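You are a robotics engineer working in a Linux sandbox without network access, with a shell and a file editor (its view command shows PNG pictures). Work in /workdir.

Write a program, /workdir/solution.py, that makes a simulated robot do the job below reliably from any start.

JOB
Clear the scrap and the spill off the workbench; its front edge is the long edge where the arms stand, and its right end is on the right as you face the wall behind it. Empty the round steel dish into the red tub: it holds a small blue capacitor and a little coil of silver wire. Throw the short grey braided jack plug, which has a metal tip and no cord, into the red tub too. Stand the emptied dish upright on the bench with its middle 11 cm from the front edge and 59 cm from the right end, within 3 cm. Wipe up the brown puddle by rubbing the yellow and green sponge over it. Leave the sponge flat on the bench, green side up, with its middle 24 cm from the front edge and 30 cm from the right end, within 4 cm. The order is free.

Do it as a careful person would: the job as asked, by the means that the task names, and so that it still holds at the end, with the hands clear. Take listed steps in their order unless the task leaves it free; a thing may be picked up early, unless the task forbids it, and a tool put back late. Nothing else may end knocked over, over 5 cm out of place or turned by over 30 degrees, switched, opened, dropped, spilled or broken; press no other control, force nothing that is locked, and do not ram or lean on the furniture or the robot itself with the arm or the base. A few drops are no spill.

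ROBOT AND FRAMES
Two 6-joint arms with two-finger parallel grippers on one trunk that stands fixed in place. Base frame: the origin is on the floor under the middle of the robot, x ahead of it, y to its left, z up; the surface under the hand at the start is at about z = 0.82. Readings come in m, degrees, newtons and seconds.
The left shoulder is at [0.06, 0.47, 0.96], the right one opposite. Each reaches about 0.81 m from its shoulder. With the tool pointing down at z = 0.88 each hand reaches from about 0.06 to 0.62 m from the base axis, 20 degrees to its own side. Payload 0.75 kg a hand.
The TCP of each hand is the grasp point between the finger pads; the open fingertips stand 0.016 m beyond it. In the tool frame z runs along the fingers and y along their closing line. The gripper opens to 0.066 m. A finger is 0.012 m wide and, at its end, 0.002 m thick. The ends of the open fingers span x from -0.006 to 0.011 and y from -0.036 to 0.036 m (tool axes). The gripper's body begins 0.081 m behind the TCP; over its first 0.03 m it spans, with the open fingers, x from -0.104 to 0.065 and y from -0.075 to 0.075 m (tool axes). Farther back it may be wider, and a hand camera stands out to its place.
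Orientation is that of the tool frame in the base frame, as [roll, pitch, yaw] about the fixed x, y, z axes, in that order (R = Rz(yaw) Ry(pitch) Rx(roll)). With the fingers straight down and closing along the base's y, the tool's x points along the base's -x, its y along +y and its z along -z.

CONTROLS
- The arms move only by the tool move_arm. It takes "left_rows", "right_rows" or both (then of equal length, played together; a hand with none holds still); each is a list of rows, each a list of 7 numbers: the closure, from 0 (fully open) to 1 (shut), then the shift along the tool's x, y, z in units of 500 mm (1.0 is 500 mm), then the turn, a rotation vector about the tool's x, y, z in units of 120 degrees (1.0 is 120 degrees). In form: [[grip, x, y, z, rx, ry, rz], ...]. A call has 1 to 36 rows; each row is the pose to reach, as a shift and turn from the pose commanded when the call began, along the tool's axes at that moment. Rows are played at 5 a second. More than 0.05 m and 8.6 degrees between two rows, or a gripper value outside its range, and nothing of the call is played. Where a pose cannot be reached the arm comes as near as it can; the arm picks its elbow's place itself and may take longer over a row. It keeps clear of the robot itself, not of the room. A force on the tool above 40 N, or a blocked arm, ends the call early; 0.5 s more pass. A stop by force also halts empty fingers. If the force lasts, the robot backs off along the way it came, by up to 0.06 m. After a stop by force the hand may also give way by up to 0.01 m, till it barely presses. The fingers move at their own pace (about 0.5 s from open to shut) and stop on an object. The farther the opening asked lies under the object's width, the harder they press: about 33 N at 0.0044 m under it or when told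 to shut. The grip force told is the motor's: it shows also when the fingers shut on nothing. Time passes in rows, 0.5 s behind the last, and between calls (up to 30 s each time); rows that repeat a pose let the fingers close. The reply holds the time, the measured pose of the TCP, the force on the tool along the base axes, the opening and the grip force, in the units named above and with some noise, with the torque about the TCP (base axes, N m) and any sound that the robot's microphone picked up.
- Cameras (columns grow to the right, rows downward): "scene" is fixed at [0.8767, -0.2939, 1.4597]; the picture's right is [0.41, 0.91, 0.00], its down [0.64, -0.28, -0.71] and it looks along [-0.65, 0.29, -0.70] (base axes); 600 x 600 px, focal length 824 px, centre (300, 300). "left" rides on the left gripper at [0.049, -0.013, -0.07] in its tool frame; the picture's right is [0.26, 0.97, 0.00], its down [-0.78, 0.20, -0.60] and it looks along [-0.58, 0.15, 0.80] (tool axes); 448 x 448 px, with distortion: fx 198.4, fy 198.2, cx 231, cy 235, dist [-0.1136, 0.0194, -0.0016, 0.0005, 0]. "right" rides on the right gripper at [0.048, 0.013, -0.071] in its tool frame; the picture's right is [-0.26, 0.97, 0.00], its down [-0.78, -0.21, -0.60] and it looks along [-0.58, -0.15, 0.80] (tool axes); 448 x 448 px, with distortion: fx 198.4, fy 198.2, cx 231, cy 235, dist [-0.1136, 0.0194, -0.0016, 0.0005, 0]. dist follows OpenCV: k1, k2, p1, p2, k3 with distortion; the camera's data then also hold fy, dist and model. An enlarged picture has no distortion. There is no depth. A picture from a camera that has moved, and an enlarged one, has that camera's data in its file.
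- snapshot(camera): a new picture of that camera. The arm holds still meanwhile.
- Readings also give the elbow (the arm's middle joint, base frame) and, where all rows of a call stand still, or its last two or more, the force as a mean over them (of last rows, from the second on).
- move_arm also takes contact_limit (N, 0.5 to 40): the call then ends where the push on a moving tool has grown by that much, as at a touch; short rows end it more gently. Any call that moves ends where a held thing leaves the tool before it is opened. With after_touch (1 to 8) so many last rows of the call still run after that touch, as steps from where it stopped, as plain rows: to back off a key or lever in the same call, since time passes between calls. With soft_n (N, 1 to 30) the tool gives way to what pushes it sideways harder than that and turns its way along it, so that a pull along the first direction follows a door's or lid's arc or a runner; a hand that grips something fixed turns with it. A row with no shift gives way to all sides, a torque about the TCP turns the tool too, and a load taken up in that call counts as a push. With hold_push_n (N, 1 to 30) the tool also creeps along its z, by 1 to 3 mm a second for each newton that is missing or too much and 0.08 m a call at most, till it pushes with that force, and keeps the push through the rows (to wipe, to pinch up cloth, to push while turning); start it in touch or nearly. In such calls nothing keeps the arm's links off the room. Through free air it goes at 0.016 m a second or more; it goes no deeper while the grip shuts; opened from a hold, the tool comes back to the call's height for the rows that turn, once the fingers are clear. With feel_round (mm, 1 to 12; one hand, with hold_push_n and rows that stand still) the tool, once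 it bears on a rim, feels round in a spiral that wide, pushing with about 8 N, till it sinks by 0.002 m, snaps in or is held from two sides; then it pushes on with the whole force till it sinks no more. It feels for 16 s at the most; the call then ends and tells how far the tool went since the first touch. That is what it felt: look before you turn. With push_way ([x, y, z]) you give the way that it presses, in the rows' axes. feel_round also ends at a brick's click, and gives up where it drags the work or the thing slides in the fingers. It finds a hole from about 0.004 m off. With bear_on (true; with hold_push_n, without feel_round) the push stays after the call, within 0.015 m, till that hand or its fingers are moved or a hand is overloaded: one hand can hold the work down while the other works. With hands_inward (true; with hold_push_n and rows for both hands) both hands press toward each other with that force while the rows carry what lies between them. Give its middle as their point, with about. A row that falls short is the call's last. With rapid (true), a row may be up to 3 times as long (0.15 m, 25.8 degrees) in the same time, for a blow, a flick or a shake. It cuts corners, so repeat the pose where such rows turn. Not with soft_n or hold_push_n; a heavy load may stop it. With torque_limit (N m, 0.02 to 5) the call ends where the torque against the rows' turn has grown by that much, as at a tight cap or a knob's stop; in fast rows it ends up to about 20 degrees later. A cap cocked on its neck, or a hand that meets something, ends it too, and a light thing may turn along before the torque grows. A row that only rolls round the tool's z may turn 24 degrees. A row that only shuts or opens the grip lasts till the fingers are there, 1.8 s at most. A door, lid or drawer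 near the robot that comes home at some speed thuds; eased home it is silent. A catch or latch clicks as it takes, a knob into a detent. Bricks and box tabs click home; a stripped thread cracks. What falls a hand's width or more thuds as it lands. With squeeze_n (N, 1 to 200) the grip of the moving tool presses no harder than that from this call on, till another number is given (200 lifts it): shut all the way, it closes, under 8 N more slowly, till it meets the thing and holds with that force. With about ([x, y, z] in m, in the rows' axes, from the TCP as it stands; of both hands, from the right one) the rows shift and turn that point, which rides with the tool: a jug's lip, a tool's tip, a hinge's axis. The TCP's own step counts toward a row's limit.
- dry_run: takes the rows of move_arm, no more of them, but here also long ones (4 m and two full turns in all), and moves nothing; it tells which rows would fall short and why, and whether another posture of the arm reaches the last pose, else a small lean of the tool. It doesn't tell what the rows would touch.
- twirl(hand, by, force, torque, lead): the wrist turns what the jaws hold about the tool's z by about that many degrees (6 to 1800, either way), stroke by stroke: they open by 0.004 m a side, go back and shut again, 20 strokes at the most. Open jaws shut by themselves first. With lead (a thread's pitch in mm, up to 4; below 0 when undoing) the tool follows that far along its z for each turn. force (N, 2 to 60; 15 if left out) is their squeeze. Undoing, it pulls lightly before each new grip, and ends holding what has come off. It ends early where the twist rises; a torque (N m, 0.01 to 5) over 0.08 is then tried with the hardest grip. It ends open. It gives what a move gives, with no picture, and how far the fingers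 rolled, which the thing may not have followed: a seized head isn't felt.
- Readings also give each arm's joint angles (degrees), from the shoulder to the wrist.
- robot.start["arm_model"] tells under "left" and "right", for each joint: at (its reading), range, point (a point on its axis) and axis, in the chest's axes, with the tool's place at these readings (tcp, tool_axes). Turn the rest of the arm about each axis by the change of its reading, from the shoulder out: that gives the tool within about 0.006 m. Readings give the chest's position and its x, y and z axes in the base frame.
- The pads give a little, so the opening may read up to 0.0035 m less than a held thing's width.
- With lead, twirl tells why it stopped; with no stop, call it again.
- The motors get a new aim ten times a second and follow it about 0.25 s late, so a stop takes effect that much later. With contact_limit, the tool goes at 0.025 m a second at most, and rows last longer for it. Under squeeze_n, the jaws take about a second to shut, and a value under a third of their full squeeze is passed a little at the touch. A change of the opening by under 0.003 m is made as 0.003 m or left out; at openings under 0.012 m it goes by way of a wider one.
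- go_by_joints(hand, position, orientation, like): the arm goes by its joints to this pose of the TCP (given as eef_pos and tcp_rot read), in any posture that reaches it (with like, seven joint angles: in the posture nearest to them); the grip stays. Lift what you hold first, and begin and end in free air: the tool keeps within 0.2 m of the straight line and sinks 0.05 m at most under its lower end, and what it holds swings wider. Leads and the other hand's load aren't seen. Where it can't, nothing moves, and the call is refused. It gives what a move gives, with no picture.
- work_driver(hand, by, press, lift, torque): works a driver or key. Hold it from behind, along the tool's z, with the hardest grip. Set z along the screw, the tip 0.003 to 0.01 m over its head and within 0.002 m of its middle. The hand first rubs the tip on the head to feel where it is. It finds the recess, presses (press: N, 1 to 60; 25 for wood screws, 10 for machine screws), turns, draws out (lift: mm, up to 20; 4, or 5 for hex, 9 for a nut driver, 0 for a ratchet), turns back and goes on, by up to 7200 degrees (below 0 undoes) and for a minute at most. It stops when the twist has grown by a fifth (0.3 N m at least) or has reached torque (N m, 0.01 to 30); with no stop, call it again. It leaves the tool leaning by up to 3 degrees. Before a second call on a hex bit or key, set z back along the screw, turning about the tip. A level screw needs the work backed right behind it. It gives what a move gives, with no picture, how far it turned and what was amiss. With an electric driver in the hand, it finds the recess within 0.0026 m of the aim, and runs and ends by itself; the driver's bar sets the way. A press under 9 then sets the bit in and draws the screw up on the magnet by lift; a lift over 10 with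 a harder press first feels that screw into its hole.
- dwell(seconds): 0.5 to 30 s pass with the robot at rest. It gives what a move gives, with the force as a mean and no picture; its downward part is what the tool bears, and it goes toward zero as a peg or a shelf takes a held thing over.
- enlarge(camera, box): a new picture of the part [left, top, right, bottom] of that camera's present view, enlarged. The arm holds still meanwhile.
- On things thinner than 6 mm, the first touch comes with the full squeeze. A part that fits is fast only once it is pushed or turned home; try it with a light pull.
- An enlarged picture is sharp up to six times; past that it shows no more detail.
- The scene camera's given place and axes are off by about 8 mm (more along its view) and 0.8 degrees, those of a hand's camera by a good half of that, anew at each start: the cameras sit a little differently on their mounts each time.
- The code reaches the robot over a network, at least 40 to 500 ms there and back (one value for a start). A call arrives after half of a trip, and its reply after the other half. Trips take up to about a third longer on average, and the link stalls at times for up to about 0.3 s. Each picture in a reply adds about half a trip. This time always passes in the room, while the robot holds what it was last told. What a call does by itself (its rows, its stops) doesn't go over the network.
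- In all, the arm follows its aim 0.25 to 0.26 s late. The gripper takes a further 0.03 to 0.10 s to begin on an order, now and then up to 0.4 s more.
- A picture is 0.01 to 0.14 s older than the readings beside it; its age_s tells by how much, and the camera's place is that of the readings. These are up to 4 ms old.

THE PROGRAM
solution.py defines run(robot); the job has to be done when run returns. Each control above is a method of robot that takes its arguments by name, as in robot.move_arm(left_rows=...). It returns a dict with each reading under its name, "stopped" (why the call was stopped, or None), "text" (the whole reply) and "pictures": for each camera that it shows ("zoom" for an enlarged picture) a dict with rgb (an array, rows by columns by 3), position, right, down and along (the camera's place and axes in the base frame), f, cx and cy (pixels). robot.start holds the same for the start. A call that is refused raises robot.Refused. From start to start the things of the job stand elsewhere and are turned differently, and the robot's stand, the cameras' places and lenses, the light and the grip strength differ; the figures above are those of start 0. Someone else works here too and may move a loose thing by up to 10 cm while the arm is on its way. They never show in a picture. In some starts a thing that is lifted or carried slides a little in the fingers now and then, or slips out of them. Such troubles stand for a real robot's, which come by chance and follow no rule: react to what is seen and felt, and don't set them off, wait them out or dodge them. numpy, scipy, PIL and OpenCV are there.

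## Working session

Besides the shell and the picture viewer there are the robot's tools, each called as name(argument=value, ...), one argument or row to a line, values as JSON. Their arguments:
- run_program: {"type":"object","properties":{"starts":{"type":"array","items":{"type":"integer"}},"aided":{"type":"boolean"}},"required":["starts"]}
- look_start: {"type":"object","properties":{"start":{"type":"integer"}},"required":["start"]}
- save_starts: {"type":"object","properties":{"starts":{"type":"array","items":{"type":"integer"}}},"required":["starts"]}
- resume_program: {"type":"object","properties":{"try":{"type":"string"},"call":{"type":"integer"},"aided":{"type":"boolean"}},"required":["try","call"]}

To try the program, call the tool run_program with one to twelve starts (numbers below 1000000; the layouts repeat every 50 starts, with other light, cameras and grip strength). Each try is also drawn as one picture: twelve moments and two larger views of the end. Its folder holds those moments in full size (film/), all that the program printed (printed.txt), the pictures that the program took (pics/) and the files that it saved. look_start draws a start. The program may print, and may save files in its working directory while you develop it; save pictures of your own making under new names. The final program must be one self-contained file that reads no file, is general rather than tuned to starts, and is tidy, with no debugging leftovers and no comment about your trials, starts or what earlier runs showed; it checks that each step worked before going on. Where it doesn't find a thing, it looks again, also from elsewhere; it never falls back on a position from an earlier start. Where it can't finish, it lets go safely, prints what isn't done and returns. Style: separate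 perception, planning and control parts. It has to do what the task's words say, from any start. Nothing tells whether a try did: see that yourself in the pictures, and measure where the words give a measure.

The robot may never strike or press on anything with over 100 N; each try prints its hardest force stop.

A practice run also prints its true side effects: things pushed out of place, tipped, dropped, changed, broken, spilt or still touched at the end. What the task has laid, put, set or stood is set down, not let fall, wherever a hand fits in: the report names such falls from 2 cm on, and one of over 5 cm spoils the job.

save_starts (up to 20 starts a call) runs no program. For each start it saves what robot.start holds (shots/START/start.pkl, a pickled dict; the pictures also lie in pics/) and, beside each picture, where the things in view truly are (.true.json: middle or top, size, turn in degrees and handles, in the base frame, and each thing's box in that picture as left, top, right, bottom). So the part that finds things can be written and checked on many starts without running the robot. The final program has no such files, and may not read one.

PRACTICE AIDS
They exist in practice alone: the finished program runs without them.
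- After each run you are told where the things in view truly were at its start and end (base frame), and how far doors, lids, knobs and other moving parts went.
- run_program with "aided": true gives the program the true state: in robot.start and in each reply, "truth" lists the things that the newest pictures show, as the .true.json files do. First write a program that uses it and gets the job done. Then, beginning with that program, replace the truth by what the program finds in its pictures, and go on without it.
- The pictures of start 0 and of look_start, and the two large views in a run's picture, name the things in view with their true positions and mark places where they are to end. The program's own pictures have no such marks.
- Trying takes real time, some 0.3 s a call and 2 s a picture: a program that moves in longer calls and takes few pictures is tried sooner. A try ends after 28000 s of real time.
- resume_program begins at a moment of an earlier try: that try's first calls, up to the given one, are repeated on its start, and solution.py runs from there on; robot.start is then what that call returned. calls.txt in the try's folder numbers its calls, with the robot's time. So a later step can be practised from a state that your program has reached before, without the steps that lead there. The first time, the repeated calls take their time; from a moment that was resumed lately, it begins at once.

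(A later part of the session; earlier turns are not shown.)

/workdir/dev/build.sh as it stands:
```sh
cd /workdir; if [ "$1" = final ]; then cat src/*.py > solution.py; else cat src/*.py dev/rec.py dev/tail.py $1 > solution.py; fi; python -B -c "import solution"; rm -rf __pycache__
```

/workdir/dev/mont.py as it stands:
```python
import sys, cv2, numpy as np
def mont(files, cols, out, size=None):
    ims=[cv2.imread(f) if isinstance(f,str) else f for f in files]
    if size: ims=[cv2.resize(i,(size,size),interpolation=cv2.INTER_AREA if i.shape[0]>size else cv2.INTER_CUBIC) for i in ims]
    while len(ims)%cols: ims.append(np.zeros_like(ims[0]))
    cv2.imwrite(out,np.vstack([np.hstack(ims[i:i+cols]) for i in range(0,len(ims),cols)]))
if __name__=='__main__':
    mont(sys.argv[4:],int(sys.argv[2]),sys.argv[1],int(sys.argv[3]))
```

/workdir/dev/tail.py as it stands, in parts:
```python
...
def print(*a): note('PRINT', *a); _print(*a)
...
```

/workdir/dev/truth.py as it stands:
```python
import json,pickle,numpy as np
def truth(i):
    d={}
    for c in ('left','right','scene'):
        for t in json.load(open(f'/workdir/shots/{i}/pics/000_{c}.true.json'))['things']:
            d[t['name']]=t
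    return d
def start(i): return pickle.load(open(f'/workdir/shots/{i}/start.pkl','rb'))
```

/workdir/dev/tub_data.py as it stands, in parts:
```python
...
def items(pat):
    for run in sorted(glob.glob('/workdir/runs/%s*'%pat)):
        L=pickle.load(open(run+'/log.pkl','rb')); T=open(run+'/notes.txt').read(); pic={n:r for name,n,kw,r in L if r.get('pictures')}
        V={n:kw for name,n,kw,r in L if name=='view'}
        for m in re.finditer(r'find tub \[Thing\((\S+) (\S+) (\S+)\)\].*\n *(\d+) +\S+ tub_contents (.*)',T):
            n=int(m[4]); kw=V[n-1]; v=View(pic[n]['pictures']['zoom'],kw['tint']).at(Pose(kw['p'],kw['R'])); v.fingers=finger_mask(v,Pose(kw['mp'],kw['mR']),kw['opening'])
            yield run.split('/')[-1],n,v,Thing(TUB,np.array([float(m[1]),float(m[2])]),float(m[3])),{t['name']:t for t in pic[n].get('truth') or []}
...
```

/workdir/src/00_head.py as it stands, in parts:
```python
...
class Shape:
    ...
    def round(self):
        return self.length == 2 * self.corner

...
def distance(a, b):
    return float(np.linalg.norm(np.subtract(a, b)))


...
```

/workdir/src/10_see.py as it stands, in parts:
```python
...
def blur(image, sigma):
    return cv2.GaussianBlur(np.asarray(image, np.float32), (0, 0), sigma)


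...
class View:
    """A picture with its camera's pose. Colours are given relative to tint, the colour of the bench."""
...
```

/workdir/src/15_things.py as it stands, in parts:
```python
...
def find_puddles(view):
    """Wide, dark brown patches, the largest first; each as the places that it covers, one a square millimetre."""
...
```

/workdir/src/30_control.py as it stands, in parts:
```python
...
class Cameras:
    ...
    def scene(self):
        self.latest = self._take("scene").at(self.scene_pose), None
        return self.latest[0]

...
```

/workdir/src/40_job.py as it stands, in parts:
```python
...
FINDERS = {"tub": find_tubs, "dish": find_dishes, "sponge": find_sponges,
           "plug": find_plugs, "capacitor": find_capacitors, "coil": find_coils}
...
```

```bash
cd /workdir; cat dev/lib.py; cat dev/t_pud.py; cat dev/t_hue.py; cat dev/t_plug2.py; cat dev/rec.py dev/tail.py; cat dev/judge.py
```

```text
import glob,sys,pickle,time,json
sys.path.insert(0,'/workdir/dev')
from mont import mont
from truth import truth,start
for _f in sorted(glob.glob('/workdir/src/*.py')): exec(compile(open(_f).read(),_f,'exec'))
def readpose(r,h): return Pose(np.array(r[h+'_eef_pos']),Rotation.from_euler('xyz',r[h+'_tcp_rot'],degrees=True).as_matrix())
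def tyaw(t):
    if 'yaw' in t: return t['yaw']
    c=np.array(t['corners']); e=c[1]-c[0]; e2=c[2]-c[1]
    return bearing(e2 if np.linalg.norm(e2)>np.linalg.norm(e) else e)
def mkview(d):
    v=View.__new__(View); v.__dict__.update({k:x for k,x in d.items() if k not in 'pR'}); v.pose=Pose(d['p'],d['R']); return v
from lib import *
A=[]
for i in [*range(30),*range(100,130),*range(150,180)]:
    s=start(i); T=truth(i); view=View(s['pictures']['scene']); d=np.array(T['steel dish']['centre'][:2]); org=d-(0.24,0.41)
    grid = Grid(*WORK_AREA)
    seen, brown, light = view.plan(grid, 0.0, view.colour("brown") & (view.light < -0.15), view.light)
    brown = grown(seen & (brown > 0.5), -1); out=[]
    for blob in blobs(grown(grown(brown, 6), -5), 700):
        if grown(filled(blob), -14).any():
            P=grid.place(np.argwhere(filled(blob)))
            out.append('%s A%d/%d L%.2f'%(np.round(P.mean(0)-org,2),blob.sum(),len(P),np.median(light[blob&brown])))
    P=find_puddle(view); A.append((len(P),*(P.mean(0)-org)))
    if len(out)!=1 or not 6300<len(P)<7700: print(i,' | '.join(out))
print(np.percentile(A,[0,5,50,95,100],axis=0))
from lib import *
R=[]
for i in [*range(30),*range(100,130),*range(150,180)]:
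    s=start(i); T=truth(i); view=View(s['pictures']['scene']); d=np.array(T['steel dish']['centre'][:2]); org=d-(0.24,0.41)
    g=Grid.around(org+(0.118,0.453),0.022)
    seen,hue,ch,li=view.plan(g,0.0,view._hue_chroma[0],view.chroma,view.light)
    m=ch>0.25
    t=np.array(T['red battery recycling tub']['centre']); g2=Grid.around(t,0.035)
    s2,h2,c2=view.plan(g2,0.04,view._hue_chroma[0],view.chroma); m2=(c2>0.22)
    g3=Grid.around(T['sponge']['centre'],0.07); s3,h3,c3,l3=view.plan(g3,0.015,view._hue_chroma[0],view.chroma,view.light); m3=(c3>0.3)&(h3>40)&(h3<110)
    R.append((i,*(np.percentile(hue[m],[2,50,98]) if m.sum()>20 else [np.nan]*3),*np.percentile(h2[m2],[2,50,98]),*(np.percentile(h3[m3],[10,50]) if m3.sum()>20 else [np.nan]*2)))
R=np.array(R)
np.set_printoptions(suppress=True,linewidth=150)
print(np.round(R[np.argsort(R[:,2])][:12]))
print(np.round(np.nanpercentile(R[:,1:],[0,5,50,95,100],axis=0)))
from lib import *
from plugdata import views
def known(tr):
    out=[]
    for n,s in (('red battery recycling tub',TUB),('steel dish',DISH),('sponge',SPONGE)):
        if n in tr: out.append(Thing(s,np.array(tr[n]['centre'][:2]),tyaw(tr[n]) if n!='steel dish' else 0).hull)
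    return out
D=pickle.load(open('/tmp/plugviews.pkl','rb'))
for run,n,kind,d,tr in (D if __name__=="__main__" else []):
    v=mkview(d).hidden_by(*known(tr)); c=np.array(tr['braided jack plug']['centre'])
    if kind=='left' and v.pixel_size(c)<0.00058: continue
    F=find_plugs(v,None if kind=='scene' else c[:2],0.14 if kind=='left' else 0.015)
    ok=[k for k,f in enumerate(F) if distance(f.xy,c[:2])<0.01]
    if ok!=[0] or len(F)>1: print(run,n,kind,ok,[np.round(f.xy,3) for f in F],c)


# ================================================================ dev recorder
import pickle, traceback
LOG = []
class _Rec:
    def __init__(s, robot): s._r = robot; s.start = robot.start; s.Refused = robot.Refused; s.n = 0; s.truth = {}; s.t = 0; s._note(robot.start); LOG.append(('start', 0, {}, robot.start))
    def _note(s, r):
        for t in r.get('truth') or []: s.truth[t['name']] = t
        s.t = r.get('time_s', s.t)
    def __getattr__(s, name):
        def call(**kw):
            r = getattr(s._r, name)(**kw); s.n += 1; s._note(r)
            LOG.append((name, s.n, kw, {k: v for k, v in r.items() if k != 'text'}))
            if r.get('stopped'): note('STOP', r['stopped'])
            if 'sound' in r['text'] or 'heard' in r['text']: note('SOUND', [l for l in r['text'].split('\n') if 'sound' in l or 'heard' in l])
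            return r
        return call
REC = None
NOTES = []
def fmt(x):
    if isinstance(x, Thing): return 'Thing(%.4f %.4f %.1f)' % (*x.xy, x.yaw)
    if isinstance(x, Pose): return 'Pose(%s yaw %.1f tilt %.1f)' % (np.round(x.p, 4), bearing(x.R[:, 1]) - 90, np.degrees(np.arccos(np.clip(-x.R[2, 2], -1, 1))))
    if isinstance(x, np.ndarray): return np.array2string(x, precision=4, suppress_small=True)
    if isinstance(x, float): return '%.4g' % x
    if isinstance(x, (list, tuple)) and len(x) < 6: return '[' + ', '.join(map(fmt, x)) + ']'
    return str(x)
def note(*a): NOTES.append('%3d %5.1f ' % (REC.n, REC.t) + ' '.join(map(fmt, a)))
def recorded(body):
    def run(robot):
        global REC
        REC = _Rec(robot)
        try: body(REC)
        except BaseException: note(traceback.format_exc()); print(traceback.format_exc()[-150:])
        pickle.dump(LOG, open('log.pkl', 'wb')); open('notes.txt', 'w').write('\n'.join(NOTES) + '\n')
    return run
_look = Cameras.look
def look(self, hand):
    v = _look(self, hand)
    LOG.append(('view', REC.n, dict(hand=hand.name, p=v.pose.p, R=v.pose.R, tint=v.tint, mp=hand.arm.camera.p, mR=hand.arm.camera.R, opening=hand.opening), {}))
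    note('  look', hand.name, len(v.ties[0]) if hasattr(v, 'ties') else 'NOT LOCATED', hand.pose, np.round(hand.arm.offset * 1000, 1), np.round(turn_between(np.eye(3), hand.arm.twist), 1))
    return v
Cameras.look = look
_scene = Cameras.scene
def scene(self):
    v = _scene(self); LOG.append(('view', REC.n, dict(hand='scene', p=v.pose.p, R=v.pose.R, tint=v.tint), {})); return v
Cameras.scene = scene
_follow = Hand.follow
def follow(self, path, *a, **k):
    _follow(self, path, *a, **k)
    note('    moved', self.name, path[-1], 'err', np.round((self.pose.p - path[-1].p) * 1000, 1), np.round(turn_between(path[-1].R, self.pose.R), 1), 'F', self.readings[self.name + '_force'], 'w', self.opening)
Hand.follow = follow
NAMES = dict(tub='red battery recycling tub', dish='steel dish', sponge='sponge', plug='braided jack plug', capacitor='blue capacitor', coil='tinned wire coil')
def _wrap(name, show):
    f = globals()[name]
    def g(*a, **k):
        r = f(*a, **k); note(name, *show(r)); return r
    globals()[name] = g
_gr = lambda r: (r.hand, r.cost, r.stages[-1])
_wrap('plan_pinch', _gr); _wrap('plan_dish_grasp', _gr); _wrap('plan_straddle', _gr)
_wrap('plan_drop', lambda r: (r[0], r[1][1]))
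_wrap('plan_wipe', lambda r: (r[0], r[1] and r[1][0], r[1] and len(r[1])))
_wrap('plan_sponge_rest', lambda r: r)
_wrap('plan_view', lambda r: r)
_wrap('route', lambda r: (r[0], max(p.p[2] for p in r[1])))
_wrap('find_edges', lambda r: (None,) if r is None else (r.corner, bearing(r.inward)))
_wrap('find_stains', lambda r: (len(r[0]), float(r[1])))
_wrap('tub_contents', lambda r: (r,))
def _tr(n):
    t = REC.truth.get(NAMES[n]); return None if t is None else (t['centre'], t.get('yaw'), t.get('tilt'))
for _n, _f in list(FINDERS.items()):
    def _g(*a, _n=_n, _f=_f):
        r = _f(*a); note('find', _n, r or 'NONE', 'true', _tr(_n)); return r
    FINDERS[_n] = _g
_fh = find_sag
def find_sag(view, tool, grip, last):
    r = _fh(view, tool, grip, last)
    if r is last: note('held NONE', _tr('dish'))
    else: d = tool @ sagged(grip, r).inverse(); note('held', d @ np.array([0, 0, 0.0145]), np.degrees(np.arccos(d.R[2, 2])), 'true', _tr('dish'))
    return r
_so = Hand.set_opening
def so(self, *a, **k):
    _so(self, *a, **k); note('grip', self.name, a, self.opening, self.readings[self.name + '_gripper_force'])
Hand.set_opening = so
_at = Job.attempt
def attempt(self, step):
    step.__name__ != 'review' and note('#### STEP', step.__name__); return _at(self, step)
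Job.attempt = attempt
_print = print
def print(*a): note('PRINT', *a); _print(*a)
run = recorded(run)
import pickle,sys,glob,numpy as np
from hist import N
for d in sorted(glob.glob('/workdir/runs/%s*'%sys.argv[1])):
    L=pickle.load(open(d+'/log.pkl','rb')); last={}; first={}; F=0
    for name,n,kw,r in L:
        for t in r.get('truth') or []: last[t['name']]=(n,t); first.setdefault(t['name'],t)
        for h in ('left','right'):
            if h+'_force' in r: F=max(F,r[h+'_force'][2])
    c=lambda k: np.array(last[N[k]][1]['centre'])
    d0=np.array(first[N['dish']]['centre'][:2])-(0.48,-0.13); d0=np.round(d0/0.05)*0.05
    print(d.split('/')[-1],'calls',n,'scrap',[ '%d/%d'%(1000*np.linalg.norm((c(k)-c('tub'))[:2]),1000*(c(k)[2]-0.82)) for k in ('plug','cap','coil')],
      'dish %.0f'%(1000*np.linalg.norm(c('dish')[:2]-d0-(0.35,0.05))),last[N['dish']][1].get('tilt'),'sponge %.0f'%(1000*np.linalg.norm(c('sponge')[:2]-d0-(0.48,-0.24))),
      'tub moved %.0f'%(1000*np.linalg.norm(c('tub')[:2]-first[N['tub']]['centre'][:2])),'Fz',F)
```

```bash
cd /workdir/dev; cat > t_screen.py <<'E'
from lib import *
np.set_printoptions(suppress=True,linewidth=170,precision=3)
N=dict(tub='red battery recycling tub', dish='steel dish', sponge='sponge', plug='braided jack plug')
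ids=[*range(200,230),*range(250,280),*range(300,330),*range(350,380)]
for i in ids[int(sys.argv[1])::2]:
    s=start(i); T=truth(i); view=View(s['pictures']['scene']); out=[]
    if N['dish'] not in T: print(i,'no dish truth'); continue
    d=np.array(T[N['dish']]['centre'][:2]); org=d-(0.24,0.41); errs=[]
    for k,n in N.items():
        if n not in T: out.append(k+':hidden'); continue
        c=np.array(T[n]['centre'][:2]); F=FINDERS[k](view)
        if k!='plug' and F: errs.append(F[0].xy-c)
        ok=[j for j,f in enumerate(F) if distance(f.xy,c)<0.06]
        if ok[:1]!=[0]: out.append('%s:%s/%d'%(k,ok,len(F)))
    P=find_puddles(view)
    if not P or distance(P[0].mean(0)-org,(0.12,0.453))>0.06 or not 5500<len(P[0])<8500: out.append('puddle:%s'%[(np.round(p.mean(0)-org,2).tolist(),len(p)) for p in P])
    g=view.rgb.astype(float).mean(-1); noise=np.median(np.abs(g-blur(g,1)))
    print(i,'tint',view.tint,'noise %.2f'%noise,'camerr %.0f'%(1000*np.linalg.norm(np.median(errs,0)) if errs else -1),' '.join(out),flush=True)
E
(python t_screen.py 0 > /tmp/s0.txt &  python t_screen.py 1 > /tmp/s1.txt; wait); cat /tmp/s0.txt /tmp/s1.txt | sort -n
```

```text
200 tint [130. 123. 115.] noise 1.07 camerr 5 
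201 tint [121. 114. 105.] noise 1.85 camerr 18 
202 tint [124. 117. 104.] noise 1.31 camerr 18 
203 tint [138. 124. 112.] noise 1.14 camerr 32 
204 tint [125. 121. 116.] noise 1.85 camerr 8 
205 tint [160. 145. 127.] noise 1.64 camerr 8 
206 tint [112. 108. 100.] noise 1.77 camerr 6 
207 tint [128. 120. 107.] noise 1.04 camerr 15 
208 tint [143. 133. 117.] noise 1.87 camerr 11 
209 tint [116. 101.  89.] noise 0.87 camerr 19 
210 tint [148. 141. 129.] noise 1.36 camerr 19 
211 tint [106. 106. 104.] noise 1.10 camerr 10 
212 tint [124. 115. 108.] noise 1.37 camerr 6 
213 tint [118. 114. 105.] noise 1.59 camerr 11 
214 tint [126. 117. 108.] noise 0.98 camerr 7 
215 tint [117. 113. 106.] noise 2.06 camerr 15 plug:[2]/3
216 tint [123. 115. 106.] noise 1.34 camerr 12 
217 tint [109. 104.  95.] noise 1.82 camerr 7 
218 tint [ 81.  99. 104.] noise 1.48 camerr 14 
219 tint [111. 108. 103.] noise 2.15 camerr 4 
220 tint [142. 129. 113.] noise 2.30 camerr 12 
221 tint [138. 137. 129.] noise 0.82 camerr 8 
222 tint [129. 132. 132.] noise 1.31 camerr 17 
223 tint [137. 121. 105.] noise 1.12 camerr 4 
224 tint [122. 114. 103.] noise 1.64 camerr 11 
225 tint [125. 118. 109.] noise 0.78 camerr 6 
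226 tint [127. 124. 117.] noise 1.38 camerr 14 
227 tint [107. 103.  97.] noise 0.77 camerr 12 
228 tint [158. 146. 132.] noise 1.77 camerr 4 
229 tint [112. 109. 101.] noise 1.39 camerr 11 
250 tint [123. 124. 124.] noise 1.12 camerr 14 
251 tint [120. 103.  89.] noise 1.79 camerr 3 
252 tint [111. 109. 101.] noise 1.11 camerr 11 
253 tint [126. 119. 110.] noise 1.59 camerr 14 
254 tint [122. 117. 108.] noise 2.09 camerr 9 
255 tint [114. 109. 100.] noise 1.43 camerr 1 
256 tint [125. 113.  98.] noise 1.29 camerr 6 
257 tint [107. 103.  98.] noise 1.88 camerr 10 
258 tint [122. 120. 114.] noise 1.41 camerr 23 
259 tint [126. 115. 103.] noise 2.10 camerr 7 
260 tint [118. 110. 101.] noise 1.56 camerr 8 
261 tint [120. 119. 114.] noise 1.53 camerr 21 
262 tint [122. 119. 112.] noise 1.70 camerr 25 
263 tint [126. 119. 106.] noise 1.88 camerr 21 
264 tint [110. 110. 104.] noise 1.62 camerr 14 
265 tint [134. 128. 119.] noise 1.98 camerr 14 
266 tint [109. 104.  95.] noise 1.44 camerr 14 
267 tint [132. 128. 115.] noise 1.99 camerr 13 
268 tint [125. 120. 106.] noise 2.42 camerr 8 
269 tint [130. 122. 111.] noise 1.38 camerr 3 
270 tint [123. 113. 101.] noise 2.60 camerr 18 
271 tint [137. 137. 135.] noise 0.89 camerr 20 
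272 tint [122. 115. 104.] noise 1.37 camerr 9 
273 tint [154. 154. 143.] noise 1.66 camerr 3 
274 tint [109. 106. 101.] noise 0.67 camerr 19 
275 tint [132. 124. 114.] noise 1.21 camerr 18 
276 tint [123. 110.  99.] noise 2.00 camerr 13 
277 tint [109. 103.  95.] noise 1.86 camerr 14 
278 tint [100.5  94.   87. ] noise 1.21 camerr 9 
279 tint [125. 116. 106.] noise 1.95 camerr 7 
300 tint [127. 127. 123.] noise 2.29 camerr 7 
301 tint [127. 127. 128.] noise 1.39 camerr 9 
302 tint [109. 103.  93.] noise 0.99 camerr 15 
303 tint [119. 107.  98.] noise 1.07 camerr 10 
304 tint [119. 111. 104.] noise 1.31 camerr 14 
305 tint [115. 120. 120.] noise 1.60 camerr 2 
306 tint [135. 130. 123.] noise 1.03 camerr 9 
307 tint [113. 115. 110.] noise 1.72 camerr 9 
308 tint [117. 112. 105.] noise 0.67 camerr 19 
309 tint [112. 107.  98.] noise 1.94 camerr 6 
310 tint [127. 128. 118.] noise 1.05 camerr 15 
311 tint [135. 134. 129.] noise 1.13 camerr 11 
312 tint [130. 124. 117.] noise 1.79 camerr 7 
313 tint [131. 125. 116.] noise 1.38 camerr 36 
314 tint [121. 113. 105.] noise 1.82 camerr 7 
315 tint [117. 107.  95.] noise 1.41 camerr 9 
316 tint [126. 124. 117.] noise 1.92 camerr 28 
317 tint [120. 115. 107.] noise 1.31 camerr 11 
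318 tint [128. 122. 102.] noise 1.90 camerr 20 
319 tint [112. 115. 111.] noise 2.05 camerr 13 plug:[]/0
320 tint [124. 117. 107.] noise 1.95 camerr 22 
321 tint [112. 110. 103.] noise 1.45 camerr 9 
322 tint [113. 104.  89.] noise 2.21 camerr 7 
323 tint [125. 126. 124.] noise 2.00 camerr 14 
324 tint [125. 113. 107.] noise 2.13 camerr 8 
325 tint [111. 110. 108.] noise 1.30 camerr 4 
326 tint [119. 113. 105.] noise 1.21 camerr 33 
327 tint [110. 112. 106.] noise 1.13 camerr 10 
328 tint [122. 114. 105.] noise 2.44 camerr 12 
329 tint [118. 112. 105.] noise 2.06 camerr 19 
350 tint [126. 123. 113.] noise 1.99 camerr 8 
351 tint [122. 124. 119.] noise 2.61 camerr 9 
352 tint [139. 146. 139.] noise 1.32 camerr 16 
353 tint [139. 131. 115.] noise 1.28 camerr 24 
354 tint [121. 114. 103.] noise 1.18 camerr 20 
355 tint [145. 133. 119.] noise 0.95 camerr 5 
356 tint [120. 113. 103.] noise 0.91 camerr 15 
357 tint [131. 126. 118.] noise 2.09 camerr 7 
358 tint [132. 127. 119.] noise 1.14 camerr 8 
359 tint [129. 125. 116.] noise 2.31 camerr 13 
360 tint [133. 122. 109.] noise 1.73 camerr 7 
361 tint [105. 106. 100.] noise 0.80 camerr 10 
362 tint [128. 119. 106.] noise 1.25 camerr 3 
363 tint [123. 120. 110.] noise 0.98 camerr 29 
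364 tint [128. 124. 113.] noise 2.48 camerr 19 
365 tint [126. 111.  95.] noise 1.17 camerr 25 
366 tint [130. 127. 116.] noise 1.95 camerr 11 
367 tint [122. 116. 108.] noise 1.89 camerr 3 
368 tint [126. 120. 112.] noise 0.88 camerr 18 
369 tint [140. 131. 125.] noise 2.22 camerr 16 
370 tint [114. 113. 105.] noise 1.16 camerr 27 
371 tint [109. 105. 101.] noise 1.75 camerr 15 
372 tint [121. 109.  99.] noise 1.17 camerr 19 
373 tint [133. 123. 112.] noise 2.02 camerr 11 
374 tint [119. 115. 108.] noise 1.76 camerr 0 
375 tint [134. 124. 113.] noise 1.84 camerr 7 
376 tint [145. 141. 133.] noise 2.00 camerr 27 
377 tint [159. 124. 102.] noise 2.15 camerr 10 
378 tint [146. 136. 125.] noise 1.86 camerr 8 
379 tint [160. 150. 136.] noise 1.12 camerr 7 
```

```bash
cd /workdir/dev; python - <<'E'
import cv2,numpy as np,glob
ims=[cv2.imread(glob.glob('/workdir/shots/%d/pics/*scene.png'%i)[0]) for i in (218,377,319,215)]
cv2.imwrite('m1.png',np.vstack([np.hstack(ims[:2]),np.hstack(ims[2:])]))
E
cd ..; sh dev/build.sh
```

```text
(no output)
```

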